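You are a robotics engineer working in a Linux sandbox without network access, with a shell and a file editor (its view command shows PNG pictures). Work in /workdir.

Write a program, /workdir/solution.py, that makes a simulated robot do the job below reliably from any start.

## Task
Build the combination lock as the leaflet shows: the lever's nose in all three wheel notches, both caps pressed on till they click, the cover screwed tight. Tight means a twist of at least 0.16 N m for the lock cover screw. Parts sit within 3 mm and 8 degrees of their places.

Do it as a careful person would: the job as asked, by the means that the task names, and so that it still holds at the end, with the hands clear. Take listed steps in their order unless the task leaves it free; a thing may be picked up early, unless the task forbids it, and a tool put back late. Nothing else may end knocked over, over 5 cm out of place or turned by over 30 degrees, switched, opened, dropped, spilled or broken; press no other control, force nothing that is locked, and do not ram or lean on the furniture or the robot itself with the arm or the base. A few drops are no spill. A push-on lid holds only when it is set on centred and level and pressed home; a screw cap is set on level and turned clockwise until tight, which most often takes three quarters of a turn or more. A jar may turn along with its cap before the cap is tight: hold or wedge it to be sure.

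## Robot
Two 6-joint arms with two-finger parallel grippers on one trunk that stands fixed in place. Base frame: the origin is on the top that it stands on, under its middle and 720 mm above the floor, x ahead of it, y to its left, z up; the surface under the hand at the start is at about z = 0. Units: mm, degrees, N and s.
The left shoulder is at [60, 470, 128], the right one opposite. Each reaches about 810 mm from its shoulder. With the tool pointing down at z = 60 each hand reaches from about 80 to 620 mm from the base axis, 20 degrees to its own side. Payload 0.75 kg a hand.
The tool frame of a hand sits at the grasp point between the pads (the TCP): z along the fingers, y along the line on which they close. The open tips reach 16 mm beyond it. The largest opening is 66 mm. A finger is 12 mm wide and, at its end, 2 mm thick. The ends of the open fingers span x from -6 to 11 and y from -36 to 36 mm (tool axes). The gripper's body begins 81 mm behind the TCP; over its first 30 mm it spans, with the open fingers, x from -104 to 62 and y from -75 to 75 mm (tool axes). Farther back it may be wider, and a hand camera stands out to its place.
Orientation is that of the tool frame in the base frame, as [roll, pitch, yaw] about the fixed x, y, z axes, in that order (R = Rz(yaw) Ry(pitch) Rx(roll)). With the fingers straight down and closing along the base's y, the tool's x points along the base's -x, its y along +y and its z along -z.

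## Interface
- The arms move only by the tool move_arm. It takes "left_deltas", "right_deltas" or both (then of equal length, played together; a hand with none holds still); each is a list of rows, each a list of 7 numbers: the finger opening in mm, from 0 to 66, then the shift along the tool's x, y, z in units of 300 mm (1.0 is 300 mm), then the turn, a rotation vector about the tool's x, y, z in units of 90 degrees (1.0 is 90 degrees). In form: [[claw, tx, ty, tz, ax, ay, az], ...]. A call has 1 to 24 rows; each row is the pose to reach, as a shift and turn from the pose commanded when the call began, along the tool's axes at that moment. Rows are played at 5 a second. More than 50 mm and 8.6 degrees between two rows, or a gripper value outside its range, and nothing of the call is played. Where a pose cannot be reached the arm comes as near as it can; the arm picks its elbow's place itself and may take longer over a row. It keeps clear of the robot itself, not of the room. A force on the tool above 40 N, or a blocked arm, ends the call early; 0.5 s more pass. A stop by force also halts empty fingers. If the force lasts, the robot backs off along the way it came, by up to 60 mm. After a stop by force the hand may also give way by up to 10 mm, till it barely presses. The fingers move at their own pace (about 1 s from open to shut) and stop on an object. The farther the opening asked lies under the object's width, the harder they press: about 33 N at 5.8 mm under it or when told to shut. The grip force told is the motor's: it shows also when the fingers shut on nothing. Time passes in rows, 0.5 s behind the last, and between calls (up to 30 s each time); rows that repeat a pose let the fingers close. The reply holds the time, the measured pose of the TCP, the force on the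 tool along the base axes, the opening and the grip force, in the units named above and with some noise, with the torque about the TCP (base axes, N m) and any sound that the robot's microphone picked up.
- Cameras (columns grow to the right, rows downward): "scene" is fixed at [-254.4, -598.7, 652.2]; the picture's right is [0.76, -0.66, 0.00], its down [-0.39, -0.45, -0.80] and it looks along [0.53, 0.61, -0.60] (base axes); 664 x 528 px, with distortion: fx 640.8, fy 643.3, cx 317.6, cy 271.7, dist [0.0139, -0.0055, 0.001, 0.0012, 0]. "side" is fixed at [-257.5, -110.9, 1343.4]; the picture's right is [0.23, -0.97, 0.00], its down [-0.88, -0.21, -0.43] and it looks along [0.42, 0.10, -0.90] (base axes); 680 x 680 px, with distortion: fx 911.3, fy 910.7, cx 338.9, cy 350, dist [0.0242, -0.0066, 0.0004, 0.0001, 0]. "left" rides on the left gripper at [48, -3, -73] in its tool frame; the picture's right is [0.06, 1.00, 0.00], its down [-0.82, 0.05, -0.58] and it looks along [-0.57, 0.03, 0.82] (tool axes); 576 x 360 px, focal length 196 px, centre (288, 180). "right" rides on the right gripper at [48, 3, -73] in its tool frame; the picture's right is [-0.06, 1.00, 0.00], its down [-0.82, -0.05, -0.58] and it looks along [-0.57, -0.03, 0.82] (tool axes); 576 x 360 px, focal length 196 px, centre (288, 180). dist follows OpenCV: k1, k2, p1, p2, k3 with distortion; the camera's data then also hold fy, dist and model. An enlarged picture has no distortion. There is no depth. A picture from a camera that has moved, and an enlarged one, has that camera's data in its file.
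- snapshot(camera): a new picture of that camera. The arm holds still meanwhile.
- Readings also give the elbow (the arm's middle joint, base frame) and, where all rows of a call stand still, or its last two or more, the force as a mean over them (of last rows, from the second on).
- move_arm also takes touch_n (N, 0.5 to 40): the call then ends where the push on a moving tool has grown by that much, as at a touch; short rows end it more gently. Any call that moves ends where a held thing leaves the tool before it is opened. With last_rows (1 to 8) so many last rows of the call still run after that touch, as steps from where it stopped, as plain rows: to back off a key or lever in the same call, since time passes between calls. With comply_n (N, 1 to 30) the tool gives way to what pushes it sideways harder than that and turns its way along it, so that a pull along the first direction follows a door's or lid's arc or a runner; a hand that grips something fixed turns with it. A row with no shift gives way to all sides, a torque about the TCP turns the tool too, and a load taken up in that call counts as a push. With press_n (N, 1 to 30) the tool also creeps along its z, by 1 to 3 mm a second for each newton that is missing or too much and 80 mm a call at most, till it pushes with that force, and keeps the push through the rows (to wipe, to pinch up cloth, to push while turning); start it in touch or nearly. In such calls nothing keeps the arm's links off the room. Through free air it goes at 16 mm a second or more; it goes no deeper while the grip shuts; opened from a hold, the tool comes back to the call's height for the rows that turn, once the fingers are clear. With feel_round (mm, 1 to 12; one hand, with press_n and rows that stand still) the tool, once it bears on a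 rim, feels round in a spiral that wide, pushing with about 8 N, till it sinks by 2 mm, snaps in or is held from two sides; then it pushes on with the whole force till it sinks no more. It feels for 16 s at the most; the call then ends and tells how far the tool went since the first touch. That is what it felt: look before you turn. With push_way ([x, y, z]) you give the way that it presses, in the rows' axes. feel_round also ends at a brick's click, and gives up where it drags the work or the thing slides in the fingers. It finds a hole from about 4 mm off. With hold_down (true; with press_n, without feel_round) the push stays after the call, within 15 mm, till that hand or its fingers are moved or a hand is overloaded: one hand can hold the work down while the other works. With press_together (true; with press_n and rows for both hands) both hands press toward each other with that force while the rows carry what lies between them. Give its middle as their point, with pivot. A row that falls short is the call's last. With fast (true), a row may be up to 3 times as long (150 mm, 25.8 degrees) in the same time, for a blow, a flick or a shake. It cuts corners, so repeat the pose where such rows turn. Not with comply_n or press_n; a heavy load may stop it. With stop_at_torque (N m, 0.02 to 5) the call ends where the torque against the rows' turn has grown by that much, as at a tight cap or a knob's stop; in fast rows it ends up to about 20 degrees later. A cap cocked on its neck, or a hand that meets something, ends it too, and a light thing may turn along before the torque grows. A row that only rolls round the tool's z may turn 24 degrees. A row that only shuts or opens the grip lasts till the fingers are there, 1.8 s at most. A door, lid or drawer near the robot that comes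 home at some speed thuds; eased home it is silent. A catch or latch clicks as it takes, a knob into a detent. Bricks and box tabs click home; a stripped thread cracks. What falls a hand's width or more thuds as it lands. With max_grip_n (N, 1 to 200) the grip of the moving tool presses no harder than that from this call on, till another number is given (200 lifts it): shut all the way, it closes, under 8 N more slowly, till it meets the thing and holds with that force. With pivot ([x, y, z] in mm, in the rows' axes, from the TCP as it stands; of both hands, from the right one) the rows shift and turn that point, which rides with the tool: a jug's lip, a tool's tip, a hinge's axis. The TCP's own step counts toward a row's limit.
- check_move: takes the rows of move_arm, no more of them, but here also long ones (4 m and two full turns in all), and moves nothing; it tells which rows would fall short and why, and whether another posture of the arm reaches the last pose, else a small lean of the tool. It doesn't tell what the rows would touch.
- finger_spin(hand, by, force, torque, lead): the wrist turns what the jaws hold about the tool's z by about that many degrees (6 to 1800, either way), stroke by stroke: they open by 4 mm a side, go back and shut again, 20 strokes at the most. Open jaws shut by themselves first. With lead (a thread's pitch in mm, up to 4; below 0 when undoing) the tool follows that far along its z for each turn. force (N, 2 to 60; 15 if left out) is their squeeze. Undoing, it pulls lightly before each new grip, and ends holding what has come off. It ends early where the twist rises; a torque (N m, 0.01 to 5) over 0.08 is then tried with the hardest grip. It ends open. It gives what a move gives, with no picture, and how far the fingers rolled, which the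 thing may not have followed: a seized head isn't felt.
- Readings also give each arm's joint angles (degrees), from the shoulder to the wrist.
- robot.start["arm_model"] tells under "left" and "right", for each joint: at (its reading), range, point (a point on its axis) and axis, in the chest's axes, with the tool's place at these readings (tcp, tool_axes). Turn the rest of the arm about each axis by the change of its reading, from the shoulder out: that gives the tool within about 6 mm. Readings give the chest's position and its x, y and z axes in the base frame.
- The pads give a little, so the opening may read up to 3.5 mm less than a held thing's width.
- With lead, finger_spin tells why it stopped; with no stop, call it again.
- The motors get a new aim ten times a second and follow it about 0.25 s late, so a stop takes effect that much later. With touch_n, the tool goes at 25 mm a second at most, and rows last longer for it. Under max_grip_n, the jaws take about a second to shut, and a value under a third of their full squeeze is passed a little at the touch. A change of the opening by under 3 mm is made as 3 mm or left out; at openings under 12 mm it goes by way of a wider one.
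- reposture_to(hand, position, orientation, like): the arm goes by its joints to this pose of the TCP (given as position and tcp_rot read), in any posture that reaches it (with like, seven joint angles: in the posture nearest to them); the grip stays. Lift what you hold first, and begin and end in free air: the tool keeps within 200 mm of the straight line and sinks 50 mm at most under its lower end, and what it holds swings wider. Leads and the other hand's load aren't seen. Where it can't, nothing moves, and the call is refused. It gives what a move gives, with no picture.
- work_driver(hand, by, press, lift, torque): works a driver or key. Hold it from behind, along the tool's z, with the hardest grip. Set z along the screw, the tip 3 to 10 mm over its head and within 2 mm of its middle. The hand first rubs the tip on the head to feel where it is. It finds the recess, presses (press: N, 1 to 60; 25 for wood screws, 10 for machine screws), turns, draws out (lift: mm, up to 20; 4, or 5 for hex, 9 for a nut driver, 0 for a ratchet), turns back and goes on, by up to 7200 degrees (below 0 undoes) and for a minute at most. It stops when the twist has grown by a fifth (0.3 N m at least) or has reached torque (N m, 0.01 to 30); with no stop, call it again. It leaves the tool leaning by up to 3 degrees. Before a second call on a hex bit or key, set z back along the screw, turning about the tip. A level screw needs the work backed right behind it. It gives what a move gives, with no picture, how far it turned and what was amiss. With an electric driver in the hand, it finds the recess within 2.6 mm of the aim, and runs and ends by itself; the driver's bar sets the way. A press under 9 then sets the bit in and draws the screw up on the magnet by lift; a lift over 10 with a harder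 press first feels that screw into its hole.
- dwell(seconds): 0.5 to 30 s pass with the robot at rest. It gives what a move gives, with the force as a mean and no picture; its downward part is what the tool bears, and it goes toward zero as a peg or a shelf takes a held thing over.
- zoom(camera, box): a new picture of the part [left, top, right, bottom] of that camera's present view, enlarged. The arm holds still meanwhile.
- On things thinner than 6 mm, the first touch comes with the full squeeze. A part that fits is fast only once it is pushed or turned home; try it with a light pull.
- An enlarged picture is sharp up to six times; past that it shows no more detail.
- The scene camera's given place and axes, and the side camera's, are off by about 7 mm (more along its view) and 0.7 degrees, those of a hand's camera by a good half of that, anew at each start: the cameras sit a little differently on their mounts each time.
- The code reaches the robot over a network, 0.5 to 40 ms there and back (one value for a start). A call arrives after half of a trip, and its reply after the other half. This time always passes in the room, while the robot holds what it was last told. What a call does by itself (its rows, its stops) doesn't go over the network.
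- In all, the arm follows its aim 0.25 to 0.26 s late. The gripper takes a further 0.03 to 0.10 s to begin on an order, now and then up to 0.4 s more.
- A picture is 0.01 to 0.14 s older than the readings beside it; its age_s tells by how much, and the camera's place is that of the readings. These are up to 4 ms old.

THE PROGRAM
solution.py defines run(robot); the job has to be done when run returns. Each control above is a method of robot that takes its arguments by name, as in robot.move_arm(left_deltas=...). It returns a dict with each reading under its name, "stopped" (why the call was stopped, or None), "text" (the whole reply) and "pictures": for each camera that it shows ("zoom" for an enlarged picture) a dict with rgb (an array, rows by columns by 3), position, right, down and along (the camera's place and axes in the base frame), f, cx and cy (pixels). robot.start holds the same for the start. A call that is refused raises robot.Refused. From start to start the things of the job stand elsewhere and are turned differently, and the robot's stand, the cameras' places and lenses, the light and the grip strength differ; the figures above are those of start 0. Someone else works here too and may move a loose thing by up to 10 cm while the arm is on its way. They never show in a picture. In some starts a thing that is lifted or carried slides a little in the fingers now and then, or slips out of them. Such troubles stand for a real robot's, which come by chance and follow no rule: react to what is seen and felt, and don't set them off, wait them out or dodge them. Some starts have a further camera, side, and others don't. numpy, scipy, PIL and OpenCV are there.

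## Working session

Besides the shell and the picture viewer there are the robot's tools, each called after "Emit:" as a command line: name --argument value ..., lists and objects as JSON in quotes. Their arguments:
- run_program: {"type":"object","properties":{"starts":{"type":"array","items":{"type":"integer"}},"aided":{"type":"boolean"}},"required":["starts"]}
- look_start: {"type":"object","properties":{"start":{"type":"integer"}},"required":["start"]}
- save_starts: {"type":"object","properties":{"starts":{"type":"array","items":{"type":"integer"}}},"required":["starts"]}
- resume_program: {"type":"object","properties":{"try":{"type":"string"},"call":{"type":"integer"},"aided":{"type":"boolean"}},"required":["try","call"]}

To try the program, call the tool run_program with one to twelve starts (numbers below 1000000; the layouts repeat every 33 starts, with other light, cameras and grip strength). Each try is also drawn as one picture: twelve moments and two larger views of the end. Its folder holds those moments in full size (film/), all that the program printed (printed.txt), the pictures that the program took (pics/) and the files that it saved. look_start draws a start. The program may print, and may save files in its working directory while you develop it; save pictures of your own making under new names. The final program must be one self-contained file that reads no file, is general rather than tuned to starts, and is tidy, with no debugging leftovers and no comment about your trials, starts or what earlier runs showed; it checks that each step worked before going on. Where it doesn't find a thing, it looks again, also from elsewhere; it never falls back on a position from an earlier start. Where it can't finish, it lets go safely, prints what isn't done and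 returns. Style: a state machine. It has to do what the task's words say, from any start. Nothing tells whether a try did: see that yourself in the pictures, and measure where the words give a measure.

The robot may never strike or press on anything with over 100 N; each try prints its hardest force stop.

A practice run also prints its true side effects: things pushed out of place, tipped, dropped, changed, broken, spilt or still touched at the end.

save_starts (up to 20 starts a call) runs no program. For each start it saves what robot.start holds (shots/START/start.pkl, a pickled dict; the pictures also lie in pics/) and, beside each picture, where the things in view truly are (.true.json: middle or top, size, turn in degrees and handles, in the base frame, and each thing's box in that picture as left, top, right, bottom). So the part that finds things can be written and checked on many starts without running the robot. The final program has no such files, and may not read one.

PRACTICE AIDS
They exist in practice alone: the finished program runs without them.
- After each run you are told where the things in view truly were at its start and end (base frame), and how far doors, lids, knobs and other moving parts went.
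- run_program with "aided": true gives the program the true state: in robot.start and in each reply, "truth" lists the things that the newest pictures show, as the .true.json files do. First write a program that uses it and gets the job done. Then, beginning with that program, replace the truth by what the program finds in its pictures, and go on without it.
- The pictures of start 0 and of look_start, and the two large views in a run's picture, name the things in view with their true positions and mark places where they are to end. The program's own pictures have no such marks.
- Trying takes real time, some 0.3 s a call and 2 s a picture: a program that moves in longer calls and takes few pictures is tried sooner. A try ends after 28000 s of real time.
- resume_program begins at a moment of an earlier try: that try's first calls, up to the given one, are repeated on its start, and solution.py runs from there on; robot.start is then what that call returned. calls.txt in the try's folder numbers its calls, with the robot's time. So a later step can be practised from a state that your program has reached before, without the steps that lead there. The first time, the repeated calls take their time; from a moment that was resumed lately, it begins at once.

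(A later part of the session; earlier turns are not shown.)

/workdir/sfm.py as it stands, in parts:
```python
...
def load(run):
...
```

```bash
cd /workdir; ls -la . exp runs; cat exp/base.py; cat exp/kin.py
```

```text
.:
total 64
drwxr-xr-x  7 agent agent 4096 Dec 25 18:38 .
drwxr-xr-x 22 root  root  4096 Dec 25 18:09 ..
-rw-r--r--  1 agent agent 1520 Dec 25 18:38 ctl.py
drwxr-xr-x  2 agent agent 4096 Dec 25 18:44 exp
-rw-r--r--  1 agent agent 2529 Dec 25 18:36 kfit.py
-rw-r--r--  1 agent agent  776 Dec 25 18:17 mont.py
-rw-r--r--  1 agent agent 1120 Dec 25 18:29 ortho.py
drwxr-xr-x  2 agent agent 4096 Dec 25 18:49 pics
drwxr-xr-x 11 agent agent 4096 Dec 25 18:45 runs
-rw-r--r--  1 agent agent 5096 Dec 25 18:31 sfm.py
drwxr-xr-x 25 agent agent 4096 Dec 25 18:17 shots
-rw-r--r--  1 agent agent 6685 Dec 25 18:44 solution.py
drwxr-xr-x  3 agent agent 4096 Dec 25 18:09 start0

exp:
total 32
drwxr-xr-x 2 agent agent 4096 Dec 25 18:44 .
drwxr-xr-x 7 agent agent 4096 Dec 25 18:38 ..
-rw-r--r-- 1 agent agent 2548 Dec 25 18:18 base.py
-rw-r--r-- 1 agent agent  863 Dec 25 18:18 e1.py
-rw-r--r-- 1 agent agent  904 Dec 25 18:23 e2.py
-rw-r--r-- 1 agent agent 1492 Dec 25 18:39 e3.py
-rw-r--r-- 1 agent agent 1994 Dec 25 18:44 e4.py
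-rw-r--r-- 1 agent agent 2143 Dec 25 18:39 kin.py

runs:
total 44
drwxr-xr-x 11 agent agent 4096 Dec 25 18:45 .
drwxr-xr-x  7 agent agent 4096 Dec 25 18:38 ..
drwxr-xr-x  4 agent agent 4096 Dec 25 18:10 001_start0
drwxr-xr-x  4 agent agent 4096 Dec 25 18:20 004_start0
drwxr-xr-x  4 agent agent 4096 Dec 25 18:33 005_start0
drwxr-xr-x  4 agent agent 4096 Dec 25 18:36 005_start2
drwxr-xr-x  4 agent agent 4096 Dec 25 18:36 005_start4
drwxr-xr-x  4 agent agent 4096 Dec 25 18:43 006_start0
drwxr-xr-x  4 agent agent 4096 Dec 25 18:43 006_start2
drwxr-xr-x  4 agent agent 4096 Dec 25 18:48 007_start0
drwxr-xr-x  4 agent agent 4096 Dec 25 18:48 007_start2
import pickle, time, numpy as np
from scipy.spatial.transform import Rotation as Rot
np.set_printoptions(precision=2,suppress=True,linewidth=200)
def rpy(a): return Rot.from_euler('xyz',a,degrees=True).as_matrix()
def rv(v): return Rot.from_rotvec(v,degrees=True).as_matrix()
def vr(R): return Rot.from_matrix(R).as_rotvec(degrees=True)
DOWN=np.diag([-1.,1,-1])
def ori(yaw=0,pitch=0,roll=0): return rv([0,0,yaw])@DOWN@rv([0,pitch,0])@rv([roll,0,0])
LOG=[]
class B:
    def __init__(s,robot):
        s.robot=robot; s.r=robot.start; s.grip={'left':66,'right':66}; s.n=0
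        LOG.append(('start',{},s.strip(s.r)))
    def strip(s,r):
        d={k:v for k,v in r.items() if k not in('pictures',)}
        d['pictures']={c:{k:v for k,v in p.items() if k!='rgb'} for c,p in (r.get('pictures') or {}).items()}
        return d
    def call(s,name,**kw):
        r=getattr(s.robot,name)(**kw); s.n+=1
        LOG.append((name,kw,s.strip(r)))
        if 'left_position' in r: s.r=r
        return r
    def pose(s,h): return np.array(s.r[h+'_position']),rpy(s.r[h+'_tcp_rot'])
    def rel(s,h,dp,dR=None,step=40,astep=7,hold=0,grip=None,**kw):
        p,R=s.pose(h)
        if grip is not None: s.grip[h]=grip
        t=R.T@np.asarray(dp,float); a=np.zeros(3) if dR is None else vr(R.T@dR@R)
        n=int(max(1,np.ceil(np.linalg.norm(t)/step),np.ceil(np.linalg.norm(a)/astep)))
        if n>22:
            s.rel(h,np.asarray(dp)/2,None if dR is None else rv(vr(dR)/2),step,astep,**kw)
            return s.rel(h,np.asarray(dp)/2,None if dR is None else rv(vr(dR)/2),step,astep,hold,**kw)
        rows=[[s.grip[h],*(t*k/n/300),*(a*k/n/90)] for k in range(1,n+1)]
        rows+= [rows[-1]]*hold
        r=s.call('move_arm',**{h+'_deltas':[[float(v) for v in x] for x in rows]},**kw)
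        if r['stopped']: print('STOP',r['stopped'])
        return r
    def goto(s,h,p,R,it=1,**kw):
        for i in range(it):
            p0,R0=s.pose(h)
            r=s.rel(h,np.asarray(p)-p0,R@R0.T,**kw)
        return r
    def snap(s,c): return s.call('snapshot',camera=c)['pictures'][c]
    def zoom(s,c,box): return s.call('zoom',camera=c,box=[int(b) for b in box])['pictures']['zoom']
    def zoom_at(s,h,X,k=4):
        p=s.last
        d=np.asarray(X)-p['position']; z=d@p['along']
        u=p['cx']+p['f']*(d@p['right'])/z; v=p['cy']+p['f']*(d@p['down'])/z
        H,W=p['rgb'].shape[:2]; w,hh=W/k/2,H/k/2
        u=np.clip(u,w,W-w); v=np.clip(v,hh,H-hh)
        return s.zoom(h,[u-w,v-hh,u+w,v+hh])
    def save(s): pickle.dump(LOG,open('log.pkl','wb'))
J=[0,1,3,4,5,6]
def skew(a): return np.array([[0,-a[2],a[1]],[a[2],0,-a[0]],[-a[1],a[0],0]])
def axrot(a,deg):
    K=skew(a); t=np.radians(deg); return np.eye(3)+np.sin(t)*K+(1-np.cos(t))*K@K
class Kin:
    def __init__(s,start,h):
        m=start['arm_model'][h]; c=np.array(start['chest position'])
        s.at=np.array(m['at'])[J]; s.pt=np.array(m['point'])[J]+c
        s.ax=np.array(m['axis'])[J]; s.ax/=np.linalg.norm(s.ax,axis=1)[:,None]
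        s.tcp=np.array(m['tcp'])+c; u,_,v=np.linalg.svd(np.array(m['tool_axes']).T); s.R0=u@v
        s.lim=np.array(m['range'])[J]
    def fk(s,q,full=False):
        R=np.eye(3); t=np.zeros(3); A=[];P=[]
        for i in range(6):
            A.append(R@s.ax[i]); P.append(R@s.pt[i]+t)
            Q=axrot(s.ax[i],q[i]-s.at[i]); t=t+R@(s.pt[i]-Q@s.pt[i]); R=R@Q
        p=R@s.tcp+t; R=R@s.R0
        if not full: return p,R
        A=np.array(A);P=np.array(P)
        return p,R,np.vstack([np.radians(np.cross(A,p-P)).T,A.T]),A,P
    def ik(s,p,R,q):
        q=np.array(q,float)
        for i in range(40):
            p0,R0,Jm,_,_=s.fk(q,True); e=np.r_[p-p0,vr(R@R0.T)]
            d=np.linalg.solve(Jm.T@Jm+1e-4*np.eye(6),Jm.T@e); q+=d*min(1,15/max(abs(d).max(),1e-9))
            if abs(d).max()<1e-4: break
        return q,np.abs(e).max()
class A:
    def __init__(s,b,h):
        s.b=b; s.h=h; s.K=Kin(b.robot.start,h); s.sync()
    def q(s):
        p,R=s.b.pose(s.h); return s.K.ik(p,R,np.array(s.b.r[s.h+'_joint angles'])[J])[0]
    def sync(s): s.pc,s.Rc=s.b.pose(s.h); s.qc=s.q()
    def play(s,qs,**kw):
        rows=[]
        for q in qs:
            p,R=s.K.fk(q); rows.append([float(v) for v in [s.b.grip[s.h],*(s.Rc.T@(p-s.pc)/300),*(vr(s.Rc.T@R)/90)]])
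        r=s.b.call('move_arm',**{s.h+'_deltas':rows},**kw); s.pc,s.Rc,s.qc=p,R,np.array(q)
        if r['stopped']: print('STOP',r['stopped']); s.sync()
        return r
    def repo(s,p,R):
        r=s.b.call('reposture_to',hand=s.h,position=[float(v) for v in p],orientation=[float(v) for v in Rot.from_matrix(R).as_euler('xyz',degrees=True)])
        s.pc,s.Rc=np.array(p,float),R; s.qc=s.K.ik(s.pc,R,s.q())[0]; return r
```

```bash
cd /workdir; cat sfm.py; cat kfit.py; cat mont.py
```

```text
import sys,pickle,glob,json,cv2,numpy as np
exec(open('exp/base.py').read()); exec(open('exp/kin.py').read())
from scipy.sparse import coo_matrix, diags
from scipy.sparse.linalg import spsolve
from scipy.sparse.csgraph import connected_components
def load(run):
    L=pickle.load(open(run+'/log.pkl','rb'))
    files=[f for f in sorted(glob.glob(run+'/pics/*.png'),key=lambda f:int(f.split('/')[-1].split('_')[0])) if '/000_' not in f]
    V=[];k=0
    for i,(n,kw,r) in enumerate(L):
        if n in('snapshot','zoom'):
            p=list(r['pictures'].values())[0]
            V.append(dict(file=files[k],cam=kw['camera'],C=np.array(p['position']),R=np.array([p['right'],p['down'],p['along']]).T,f=p['f'],c=np.array([p['cx'],p['cy']]),r=r,i=i,kind=n)); k+=1
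    return L,V
if __name__=='__main__':
    run=sys.argv[1]; L,V=load(run)
    sift=cv2.SIFT_create(2500,contrastThreshold=0.012)
    for v in V:
        u,_,w=np.linalg.svd(v['R']); v['R']=u@w
        im=cv2.imread(v['file']); g=cv2.cvtColor(im,6)
        m=np.full(g.shape,255,np.uint8)
        cv2.fillPoly(m,[np.array([[0,145],[120,145],[236,122],[240,150],[155,360],[0,360]]),np.array([[576,170],[480,165],[362,130],[355,160],[435,360],[576,360]])],0)
        k=0.7; d=v['R'][:,2]; ctr=v['C'][:2]+np.clip(d[:2]*0.5/max(-d[2],.4)*v['C'][2],-150,150)
        N=1000; o=ctr-k*N/2
        A=np.array([[0,k,o[0]],[k,0,o[1]],[0,0,8.]]); A[:,2]-=v['C']
        H=np.array([[v['f'],0,v['c'][0]-.5],[0,v['f'],v['c'][1]-.5],[0,0,1]])@v['R'].T@A
        w=cv2.warpPerspective(g,H,(N,N),flags=cv2.INTER_CUBIC|cv2.WARP_INVERSE_MAP); mm=cv2.warpPerspective(m,H,(N,N),flags=cv2.WARP_INVERSE_MAP)
        w=np.clip(255*(w/255.)**0.6,0,255).astype('uint8')
        kp,des=sift.detectAndCompute(w,cv2.erode(mm,np.ones((15,15))))
        P=np.array([[*p.pt,1] for p in kp]); uv=P@H.T; ok=uv[:,2]>0
        v['uv']=(uv[:,:2]/uv[:,2:]+.5)[ok]; v['xy']=(P@A.T+v['C'])[ok,:2]; v['des']=np.sqrt(des/des.sum(1,keepdims=True))[ok]; v['ang']=np.array([p.angle for p in kp])[ok]
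    off=np.cumsum([0]+[len(v['uv']) for v in V]); E=[]
    for i,a in enumerate(V):
        for j in range(i):
            b=V[j]
            if np.linalg.norm(a['C']-b['C'])>330: continue
            S=a['des']@b['des'].T; D=np.linalg.norm(a['xy'][:,None]-b['xy'][None],axis=2); S[D>70]=0
            m=S.argmax(1); s1=S.max(1); mut=S.argmax(0)[m]==np.arange(len(m)); S[np.arange(len(m)),m]=0; s2=S.max(1)
            ok=np.where(mut&(s1>0.88)&((1-s1)<0.7*(1-s2))&(abs((a['ang']-b['ang'][m]+180)%360-180)<25))[0]
            if len(ok)<12: continue
            Hh,inl=cv2.findHomography(a['xy'][ok],b['xy'][m[ok]],cv2.RANSAC,4.0)
            if inl is None or inl.sum()<12: continue
            ok=ok[inl.ravel()>0]; E+=list(zip(off[i]+ok,off[j]+m[ok]))
    E=np.array(E); n,lab=connected_components(coo_matrix((np.ones(len(E)),E.T),shape=(off[-1],)*2),directed=False)
    vi=np.repeat(np.arange(len(V)),np.diff(off)); uv=np.vstack([v['uv'] for v in V]); xy=np.vstack([v['xy'] for v in V])
    cnt=np.bincount(lab); keep=cnt[lab]>=4
    vi,uv,xy,lab=vi[keep],uv[keep],xy[keep],np.unique(lab[keep],return_inverse=True)[1]
    M=lab.max()+1; X=np.c_[np.bincount(lab,xy[:,0])/np.bincount(lab),np.bincount(lab,xy[:,1])/np.bincount(lab),np.full(M,8.)]
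    C=np.array([v['C'] for v in V]); R=np.array([v['R'] for v in V]); C0=C.copy(); R0=R.copy(); N=len(V); f=V[0]['f']; X0=X.copy()
    print(M,len(lab))
    for it in range(40):
        d=X[lab]-C[vi]; c=np.einsum('nji,nj->ni',R[vi],d); e=uv-(f*c[:,:2]/c[:,2:]+[288,180])
        sc=max(0.4,20*0.7**it); w=1/(1+(e**2).sum(1)/sc**2)
        Jc=np.zeros((len(c),2,3)); Jc[:,0,0]=Jc[:,1,1]=f/c[:,2]; Jc[:,:,2]=-f*c[:,:2]/c[:,2:]**2
        JX=np.einsum('nak,njk->naj',Jc,R[vi]); JR=np.radians(np.cross(JX,d[:,None,:]))
        Jm=np.concatenate([-JX,JR,JX],2)*np.sqrt(w)[:,None,None]
        cols=np.c_[vi[:,None]*6+np.arange(6),6*N+lab[:,None]*3+np.arange(3)]
        A=coo_matrix((Jm.ravel(),(np.repeat(np.arange(2*len(c)),9),np.repeat(cols,2,0).ravel())),shape=(2*len(c),6*N+3*M)).tocsr()
        pw=np.r_[np.tile([1e-3]*3+[1e-3]*3,N),np.tile([1e-6,1e-6,1e-3 if it<15 else 1e-5],M)]
        pe=np.r_[np.c_[C0-C,Rot.from_matrix(R0@R.transpose(0,2,1)).as_rotvec(degrees=True)].ravel(),(X0-X).ravel()]
        Hs=(A.T@A+diags(pw)).tocsr(); g=A.T@(e*np.sqrt(w)[:,None]).ravel()+pw*pe
        Hcc=Hs[:6*N,:6*N].toarray(); Hcp=Hs[:6*N,6*N:]; Hp=Hs[6*N:,6*N:].tobsr((3,3)); Hp.data[:]=np.linalg.inv(Hp.data)
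        Y=Hcp@Hp; Sc=Hcc-(Y@Hcp.T).toarray(); dc=np.linalg.solve(Sc,g[:6*N]-Y@g[6*N:]); dp=Hp@(g[6*N:]-Hcp.T@dc)
        dc=dc.reshape(N,6); C+=dc[:,:3]; R=Rot.from_rotvec(dc[:,3:],degrees=True).as_matrix()@R; X+=np.clip(dp.reshape(M,3),-20,20)
    print('med err',np.median(np.linalg.norm(e,axis=1)),'inl',(w>.3).mean())
    for i,v in enumerate(V): v.update(Ct=C[i],Rt=R[i],n=int(w[vi==i].sum())); [v.pop(k) for k in('des','ang','xy','uv')]
    pickle.dump((V,X,np.bincount(lab,w),vi,lab,uv,w),open(run+'/sfm.pkl','wb'))
    for v in V[::4]: print(v['cam'],v['n'],v['C'],v['Ct']-v['C'],vr(v['Rt']@v['R'].T),vr(v['R'].T@v['Rt']))
import sys
from sfm import *
from scipy.optimize import least_squares
def prep(run):
    L=pickle.load(open(run+'/log.pkl','rb')); V,X,cnt,vi,lab,uv,w=pickle.load(open(run+'/sfm.pkl','rb'))
    K={h:Kin(L[0][2],h) for h in('left','right')}
    for v in V:
        h=v['cam']; r=L[v['i']-1][2]; p,R=np.array(r[h+'_position']),rpy(r[h+'_tcp_rot']); q0=np.array(r[h+'_joint angles'])[J]
        v['q'],_=K[h].ik(p,R,q0); v['dq']=v['q']-q0; v['mc']=R.T@(v['C']-p); v['mR']=R.T@v['R']
        v['prev']=np.array([x[2] for x in L[:v['i']-1] if 'left_position' in x[2]][-1][h+'_joint angles'])[J]
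    return L,V,X,cnt,K,vi,lab,uv,w
def grav(K,q):
    p,R,Jm,A,P=K.fk(q,True)
    com=[None,(P[1]+P[2])/2,(P[2]+P[3])/2,(P[3]+P[4])/2,(P[4]+P[5])/2,p-R[:,2]*90]; m=[0,.8,.4,.3,.2,.6]
    return np.array([sum(A[j]@np.cross(com[k]-P[j],[0,0,-9.81e-3*m[k]]) for k in range(max(j,1),6)) for j in range(6)])
if __name__=='__main__':
  for run in sys.argv[1:]:
    L,V,X,cnt,K,vi,lab,uv,w=prep(run)
    good=cnt>5; 
    P=X[good]; best=0
    rng=np.random.default_rng(0)
    for t in range(4000):
        a,b,c=P[rng.choice(len(P),3,False)]; n=np.cross(b-a,c-a); n/=np.linalg.norm(n); n*=np.sign(n[2]); s=(abs((P-a)@n)<0.7).sum()
        if s>best and n[2]>.98: best=s;nn=n;aa=a
    print(run,'plane',nn,aa@nn,best,len(P)); print(np.histogram((P-aa)@nn,np.arange(-15.5,25))[0])
    for h in K:
        W=[v for v in V if v['cam']==h and v['n']>25]
        mc=np.mean([v['mc'] for v in W],0); mR=Rot.from_matrix([v['mR'] for v in W]).mean().as_matrix()
        G=np.array([grav(K[h],v['q']) for v in W]); S=np.array([np.sign(v['q']-v['prev']) for v in W])
        print(h,len(W),mc,'dq',np.std([v['dq'] for v in W],0),np.mean([v['dq'] for v in W],0))
        def res(x,mode):
            out=[]
            for v,g,s in zip(W,G,S):
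                q=v['q']+x[:6]+(x[19:25]*g if mode>0 else 0)+(x[25:31]*s if mode>1 else 0)
                p,R=K[h].fk(q); C=p+R@(mc+x[6:9]); Rc=R@rv(x[9:12])@mR
                Q=rv(x[12:15]); Ct=(1+x[18]/100)*Q@(v['Ct']-[250,0,0])+[250,0,0]+x[15:18]
                out.append(np.r_[Ct-C,4*vr(Q@v['Rt']@Rc.T)])
            return np.r_[np.ravel(out),x*0.03,x[9:12]*1]
        for mode in range(3):
            s=least_squares(res,np.zeros(31),args=(mode,),loss='soft_l1'); e=s.fun[:-34].reshape(-1,6); x=s.x
            print(mode,'mad',1.48*np.median(abs(e),0)/[1,1,1,4,4,4],'off',x[:6],'mount',x[6:12],'gauge',x[12:19],'plane',np.degrees(rv(x[12:15])@nn)[:2],x[19:25] if mode else '',x[25:] if mode>1 else '')
import sys, cv2, numpy as np
def mont(files, out, cols=3, w=None, labels=True):
    ims=[cv2.imread(f) if isinstance(f,str) else f for f in files]
    if w: ims=[cv2.resize(i,(w,int(i.shape[0]*w/i.shape[1])),interpolation=cv2.INTER_AREA if w<i.shape[1] else cv2.INTER_CUBIC) for i in ims]
    H=max(i.shape[0] for i in ims); W=max(i.shape[1] for i in ims)
    rows=(len(ims)+cols-1)//cols
    M=np.zeros((rows*H,cols*W,3),np.uint8)
    for k,i in enumerate(ims):
        y,x=(k//cols)*H,(k%cols)*W
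        M[y:y+i.shape[0],x:x+i.shape[1]]=i
        if labels and isinstance(files[k],str): cv2.putText(M,files[k][-32:],(x+3,y+14),0,0.45,(0,255,255),1)
    cv2.imwrite(out,M)
if __name__=='__main__':
    mont(sys.argv[4:],sys.argv[1],int(sys.argv[2]),int(sys.argv[3]) or None)
```

View /workdir/start0/pics/000_scene.png

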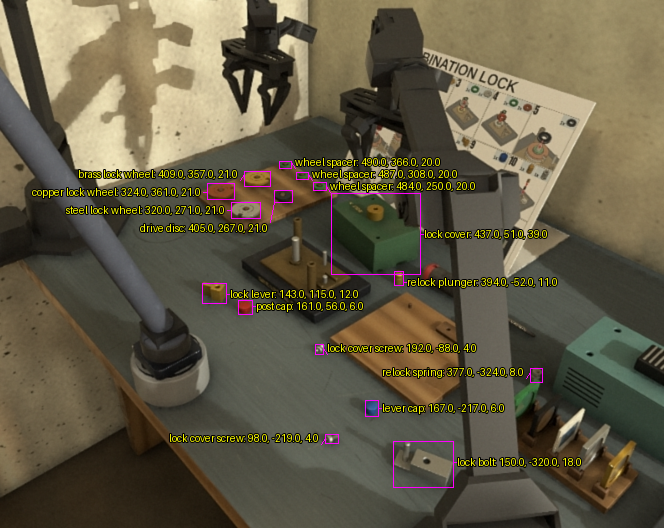

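View /workdir/start0/pics/000_side.png

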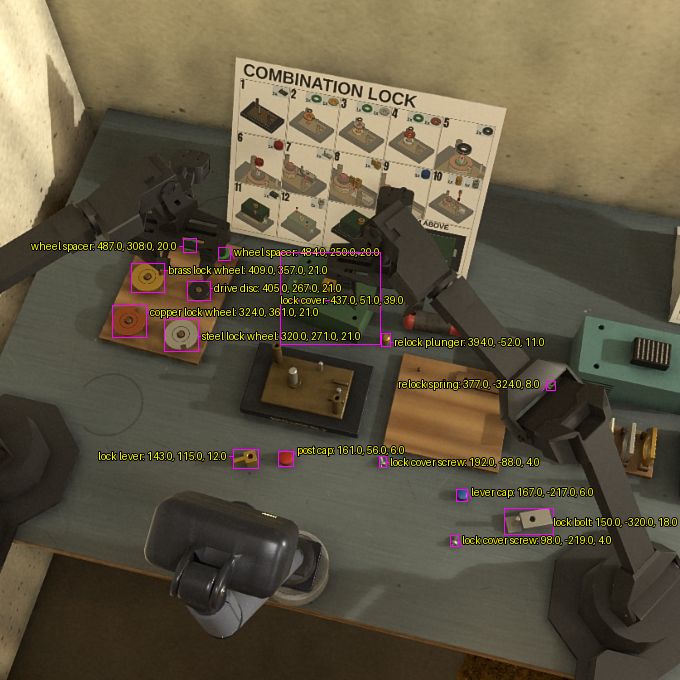

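```bash
cd /workdir; cat exp/e4.py; ls runs/007_start0/pics | head -30; ls pics; python3 -c "
import json
d=json.load(open('shots/0/pics/000_scene.true.json'))
print(json.dumps(d)[:5000])"
```

```text
def look(b,h,X,yaw,pitch,dist,k):
    R=ori(yaw,pitch); m=np.array([48,0,-73.]); d=np.array([-.25,0,1.]); d/=np.linalg.norm(d)
    p=np.asarray(X)-R@(m+d*dist)
    b.goto(h,p,R,hold=2); b.last=b.snap(h); b.zoom_at(h,X,k)
def run(robot):
    b=B(robot)
    if robot.start['left_position'][0]>320:
        T={t['name']:np.array(t['centre']) for t in robot.start['truth']}
        b.goto('right',[330,-330,200],ori())
        for yaw,pitch in((0,0),(-50,-25),(-100,-30),(60,-25),(20,-38),(120,-20)): look(b,'left',[278,50,35],yaw,pitch,215,2); b.zoom_at('left',[278,5,30],5); b.zoom_at('left',[290,80,45],4)
        for n,X,dist,k in(('lever',T['lock lever'],160,4),('cap',T['post cap'],160,6),('w',T['steel lock wheel'],170,3),('d',T['drive disc'],170,4),('s',[484,250,20],170,5),('c',[437,60,50],230,2)):
            b.goto('left',np.r_[b.pose('left')[0][:2],150],b.pose('left')[1])
            for yaw,pitch in(((-90,0),(-130,-38),(170,-30)) if n in('lever','cap') else ((0,0),(-60,-35),(30,-30))):
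                if yaw==170: yaw=-170
                look(b,'left',X,yaw,pitch,dist,k)
        b.goto('left',[330,350,200],ori())
        for n,X,dist,k in(('bolt',T['lock bolt'],190,2.5),('cap',T['lever cap'],160,6),('scr',[192,-88,4],150,6),('pl',T['relock plunger'],190,6),('sp',T['relock spring'],200,6)):
            b.goto('right',np.r_[b.pose('right')[0][:2],160],b.pose('right')[1])
            for yaw,pitch in (((0,0),(-40,-30),(40,-38)) if n in('pl','sp') else ((60,0),(100,-38),(160,-30))): look(b,'right',X,yaw,pitch,dist,k)
    else:
        h='left'; b.goto('right',[330,-330,250],ori()); b.goto(h,[280,90,110],ori(),it=2)
        a=A(b,h); f=open('ramp.txt','w')
        for j in (1,2,3,4,0,5):
            q0=a.q(); c0=a.qc.copy(); out=[]
            for d in [.08]*12+[-.08]*22+[.08]*10:
                qc=a.qc.copy(); qc[j]+=d; a.play([qc]); out.append(np.r_[a.qc[j]-c0[j],a.q()-q0])
            print(j,file=f); print(np.array(out).T,file=f)
        f.close()
    b.save()
000_left.json
000_left.png
000_right.json
000_right.png
000_scene.json
000_scene.png
000_side.json
000_side.png
003_left.json
003_left.png
004_zoom.json
004_zoom.png
005_zoom.json
005_zoom.png
006_zoom.json
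006_zoom.png
009_left.json
009_left.png
010_zoom.json
010_zoom.png
011_zoom.json
011_zoom.png
012_zoom.json
012_zoom.png
014_left.json
014_left.png
015_zoom.json
015_zoom.png
016_zoom.json
016_zoom.png
m1.png
m2.png
m3.png
{"time_s": 0.0, "things": [{"name": "brass lock wheel", "centre": [409.0, 357.0, 21.0], "size": [54.0, 54.0, 5.0], "yaw": -58.0, "tilt": 0, "foot_top_z": [18.0, 23.0], "box": [244, 171, 270, 186]}, {"name": "wheel spacer", "centre": [490.0, 366.0, 20.0], "size": [25.0, 25.0, 4.0], "yaw": -93.0, "tilt": 0, "foot_top_z": [18.0, 22.0], "box": [279, 161, 291, 168]}, {"name": "steel lock wheel", "centre": [320.0, 271.0, 21.0], "size": [54.0, 54.0, 5.0], "yaw": -153.0, "tilt": 0, "foot_top_z": [18.0, 23.0], "box": [231, 202, 260, 218]}, {"name": "wheel spacer", "centre": [487.0, 308.0, 20.0], "size": [25.0, 25.0, 4.0], "yaw": -93.0, "tilt": 0, "foot_top_z": [18.0, 22.0], "box": [296, 172, 308, 179]}, {"name": "copper lock wheel", "centre": [324.0, 361.0, 21.0], "size": [54.0, 54.0, 5.0], "yaw": -23.0, "tilt": 0, "foot_top_z": [18.0, 23.0], "box": [207, 183, 234, 199]}, {"name": "wheel spacer", "centre": [484.0, 250.0, 20.0], "size": [25.0, 25.0, 4.0], "yaw": -93.0, "tilt": 0, "foot_top_z": [18.0, 22.0], "box": [313, 182, 326, 190]}, {"name": "drive disc", "centre": [405.0, 267.0, 21.0], "size": [35.0, 35.0, 6.0], "yaw": -93.0, "tilt": 0, "foot_top_z": [18.0, 24.0], "box": [274, 190, 292, 202]}, {"name": "lock bolt", "centre": [150.0, -320.0, 18.0], "size": [65.0, 24.0, 36.0], "yaw": -67.0, "tilt": 0, "foot_top_z": [0.0, 37.0], "box": [393, 441, 453, 487]}, {"name": "lock lever", "centre": [143.0, 115.0, 12.0], "size": [35.0, 18.0, 23.0], "yaw": -61.0, "tilt": 0, "foot_top_z": [0.0, 23.0], "box": [202, 283, 226, 303]}, {"name": "relock spring", "centre": [377.0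, -324.0, 8.0], "size": [12.0, 12.0, 16.0], "yaw": -1.0, "tilt": 0, "foot_top_z": [0.0, 16.0], "box": [530, 368, 542, 382]}, {"name": "relock plunger", "centre": [394.0, -52.0, 11.0], "size": [14.0, 13.0, 22.0], "yaw": 170.0, "tilt": 0, "foot_top_z": [0.0, 22.0], "box": [394, 271, 403, 285]}, {"name": "lock cover", "centre": [437.0, 51.0, 39.0], "size": [138.0, 92.0, 78.0], "yaw": 79.0, "tilt": 0, "foot_top_z": [0.0, 78.0], "box": [331, 193, 420, 274]}, {"name": "post cap", "centre": [161.0, 56.0, 6.0], "size": [21.0, 21.0, 12.0], "yaw": 44.0, "tilt": 0, "foot_top_z": [0.0, 13.0], "box": [238, 300, 252, 314]}, {"name": "lever cap", "centre": [167.0, -217.0, 6.0], "size": [16.0, 16.0, 12.0], "yaw": -114.0, "tilt": 0, "foot_top_z": [0.0, 13.0], "box": [365, 400, 378, 416]}, {"name": "lock cover screw", "centre": [192.0, -88.0, 4.0], "size": [11.0, 11.0, 16.0], "yaw": 26.0, "tilt": 75, "foot_top_z": [-3.0, 12.0], "box": [315, 344, 323, 354]}, {"name": "lock cover screw", "centre": [98.0, -219.0, 4.0], "size": [11.0, 11.0, 16.0], "yaw": -57.0, "tilt": 76, "foot_top_z": [-4.0, 13.0], "box": [325, 434, 338, 443]}]}
```

```bash
cd /workdir; P=runs/007_start0/pics; ls $P | grep zoom.png | tr '\n' ' '; python3 mont.py pics/m1.png 3 576 $(ls $P/0[0-3]*_zoom.png | head -18)
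```

```text
004_zoom.png 005_zoom.png 006_zoom.png 010_zoom.png 011_zoom.png 012_zoom.png 015_zoom.png 016_zoom.png 017_zoom.png 022_zoom.png 023_zoom.png 024_zoom.png 028_zoom.png 029_zoom.png 030_zoom.png 033_zoom.png 034_zoom.png 035_zoom.png 041_zoom.png 045_zoom.png 048_zoom.png 053_zoom.png 056_zoom.png 059_zoom.png 066_zoom.png 069_zoom.png 073_zoom.png 077_zoom.png 081_zoom.png 084_zoom.png 089_zoom.png 092_zoom.png 096_zoom.png 100_zoom.png 104_zoom.png 107_zoom.png 113_zoom.png 117_zoom.png 120_zoom.png 125_zoom.png 128_zoom.png 132_zoom.png 136_zoom.png 140_zoom.png 143_zoom.png 149_zoom.png 152_zoom.png 156_zoom.png 160_zoom.png 163_zoom.png 167_zoom.png 
```

View /workdir/pics/m1.png

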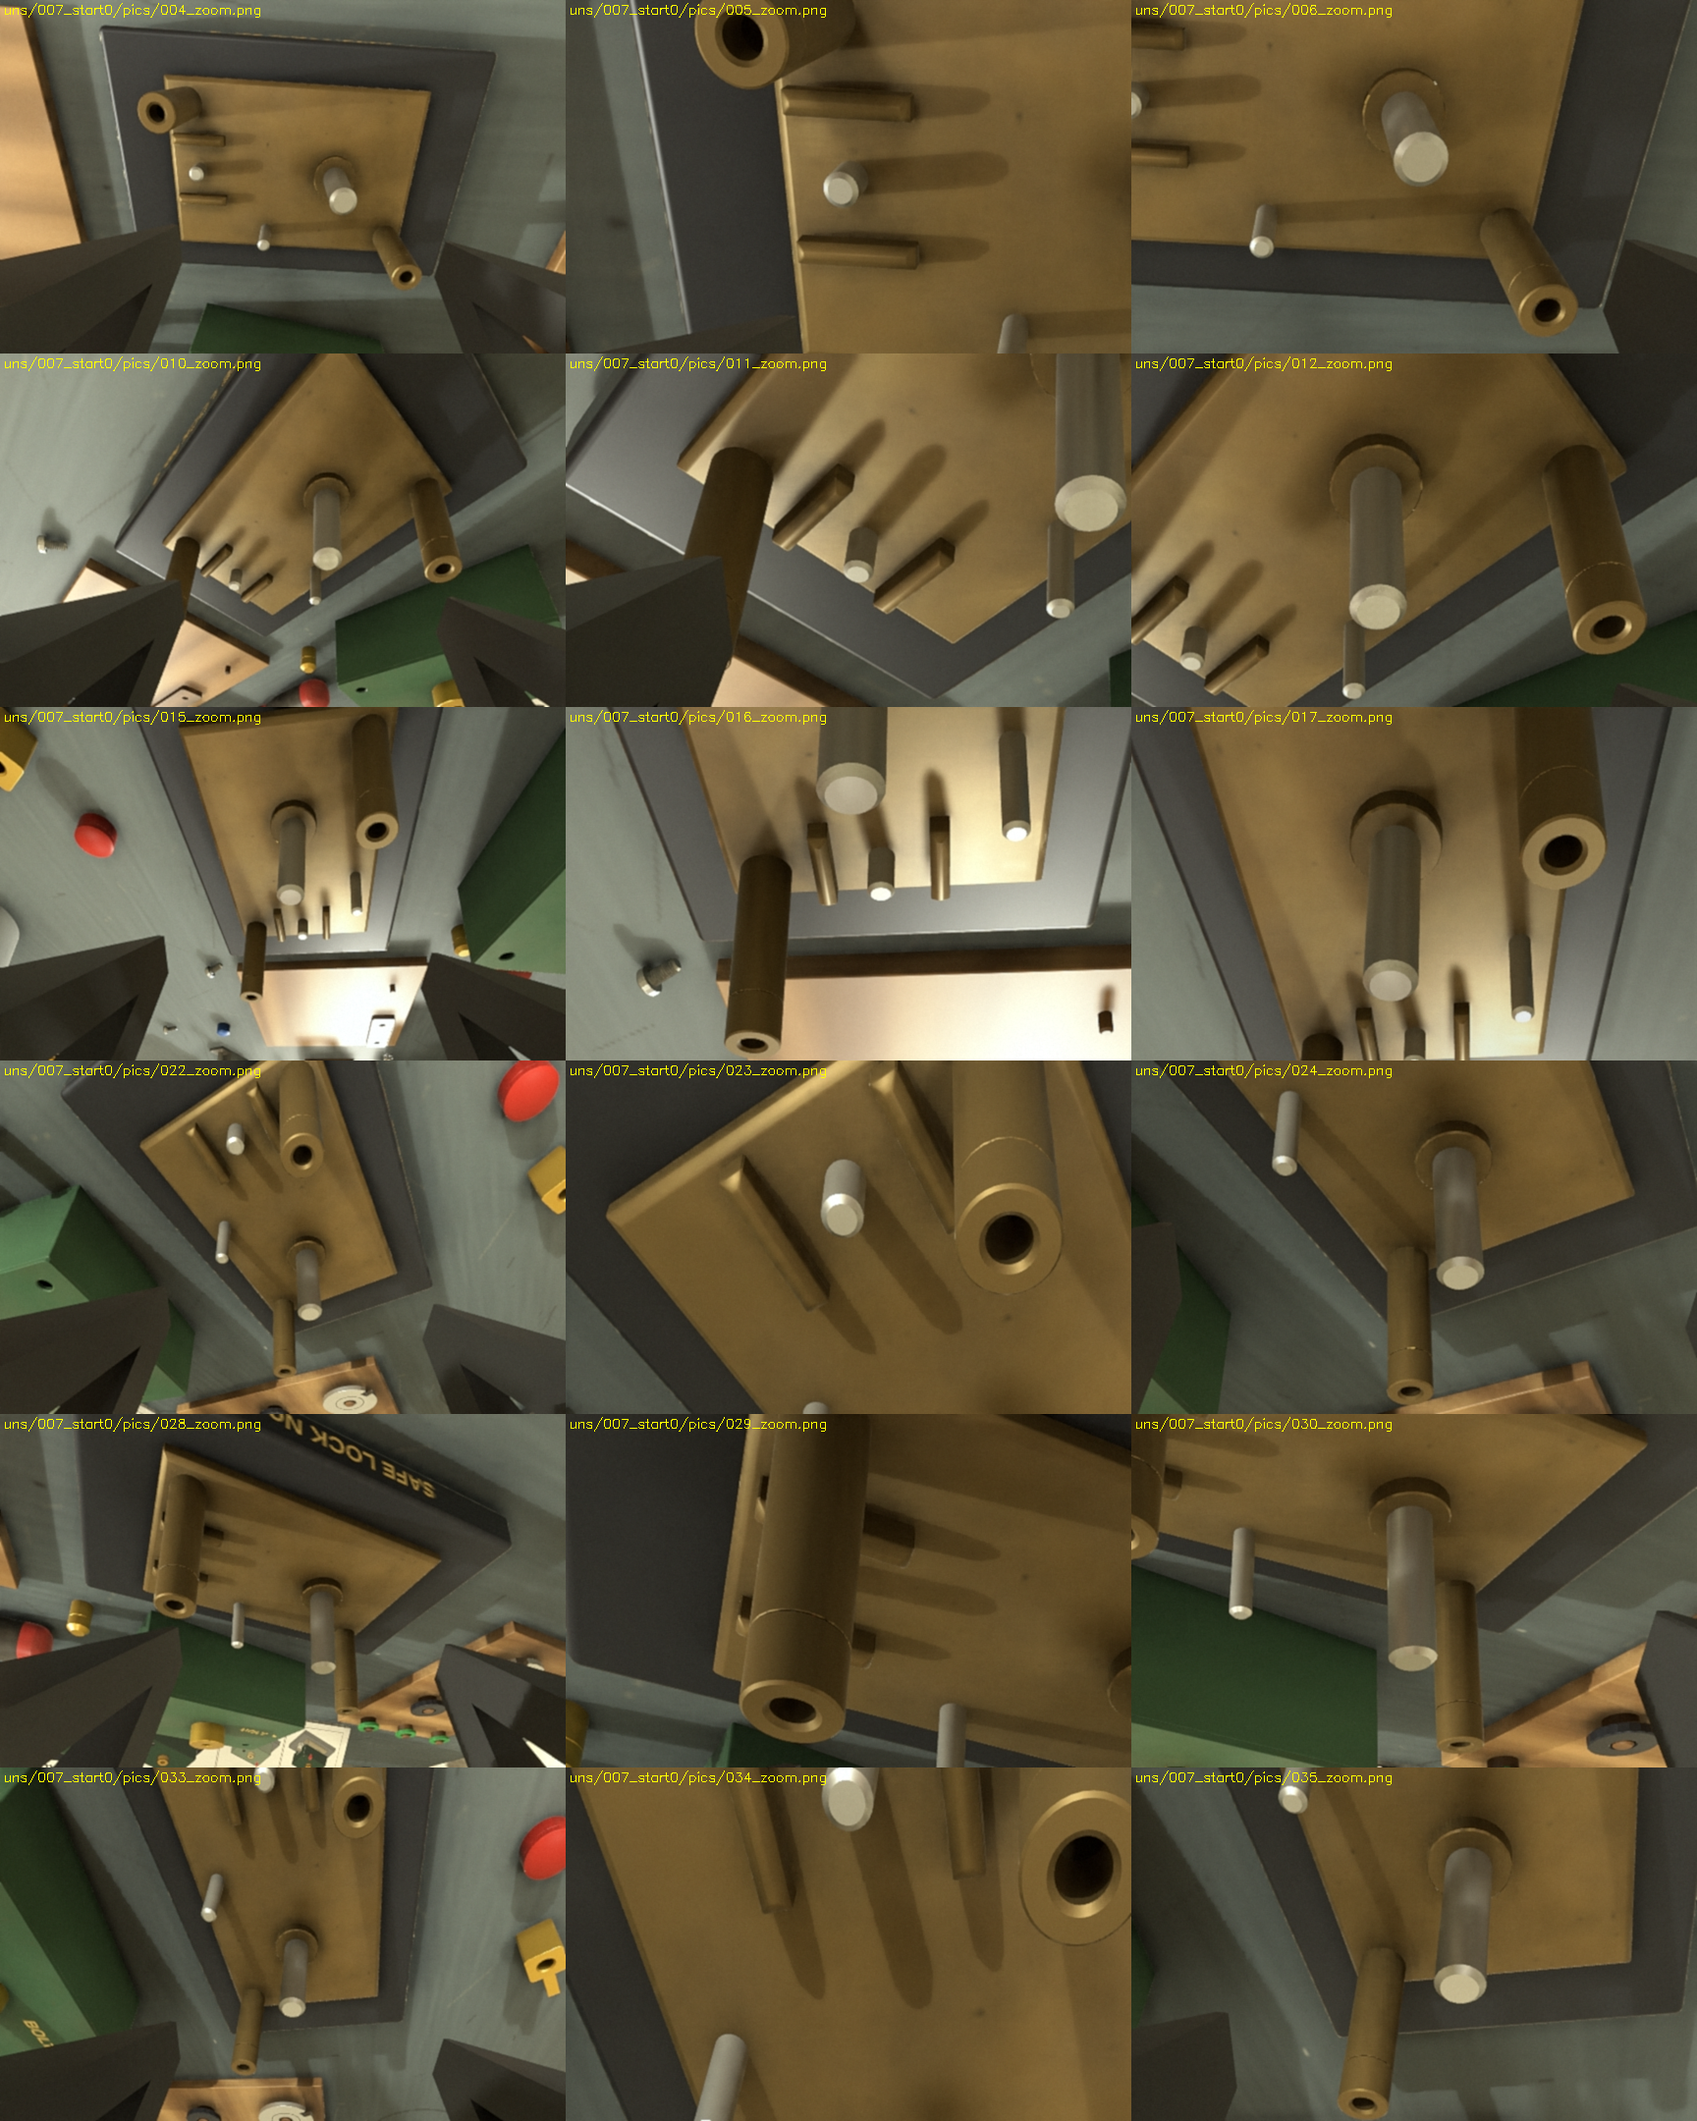

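```bash
cd /workdir; P=runs/007_start0/pics; python3 mont.py pics/m1.png 6 320 $(ls $P/*_zoom.png | tail -n +19)
```

```text
(no output)
```

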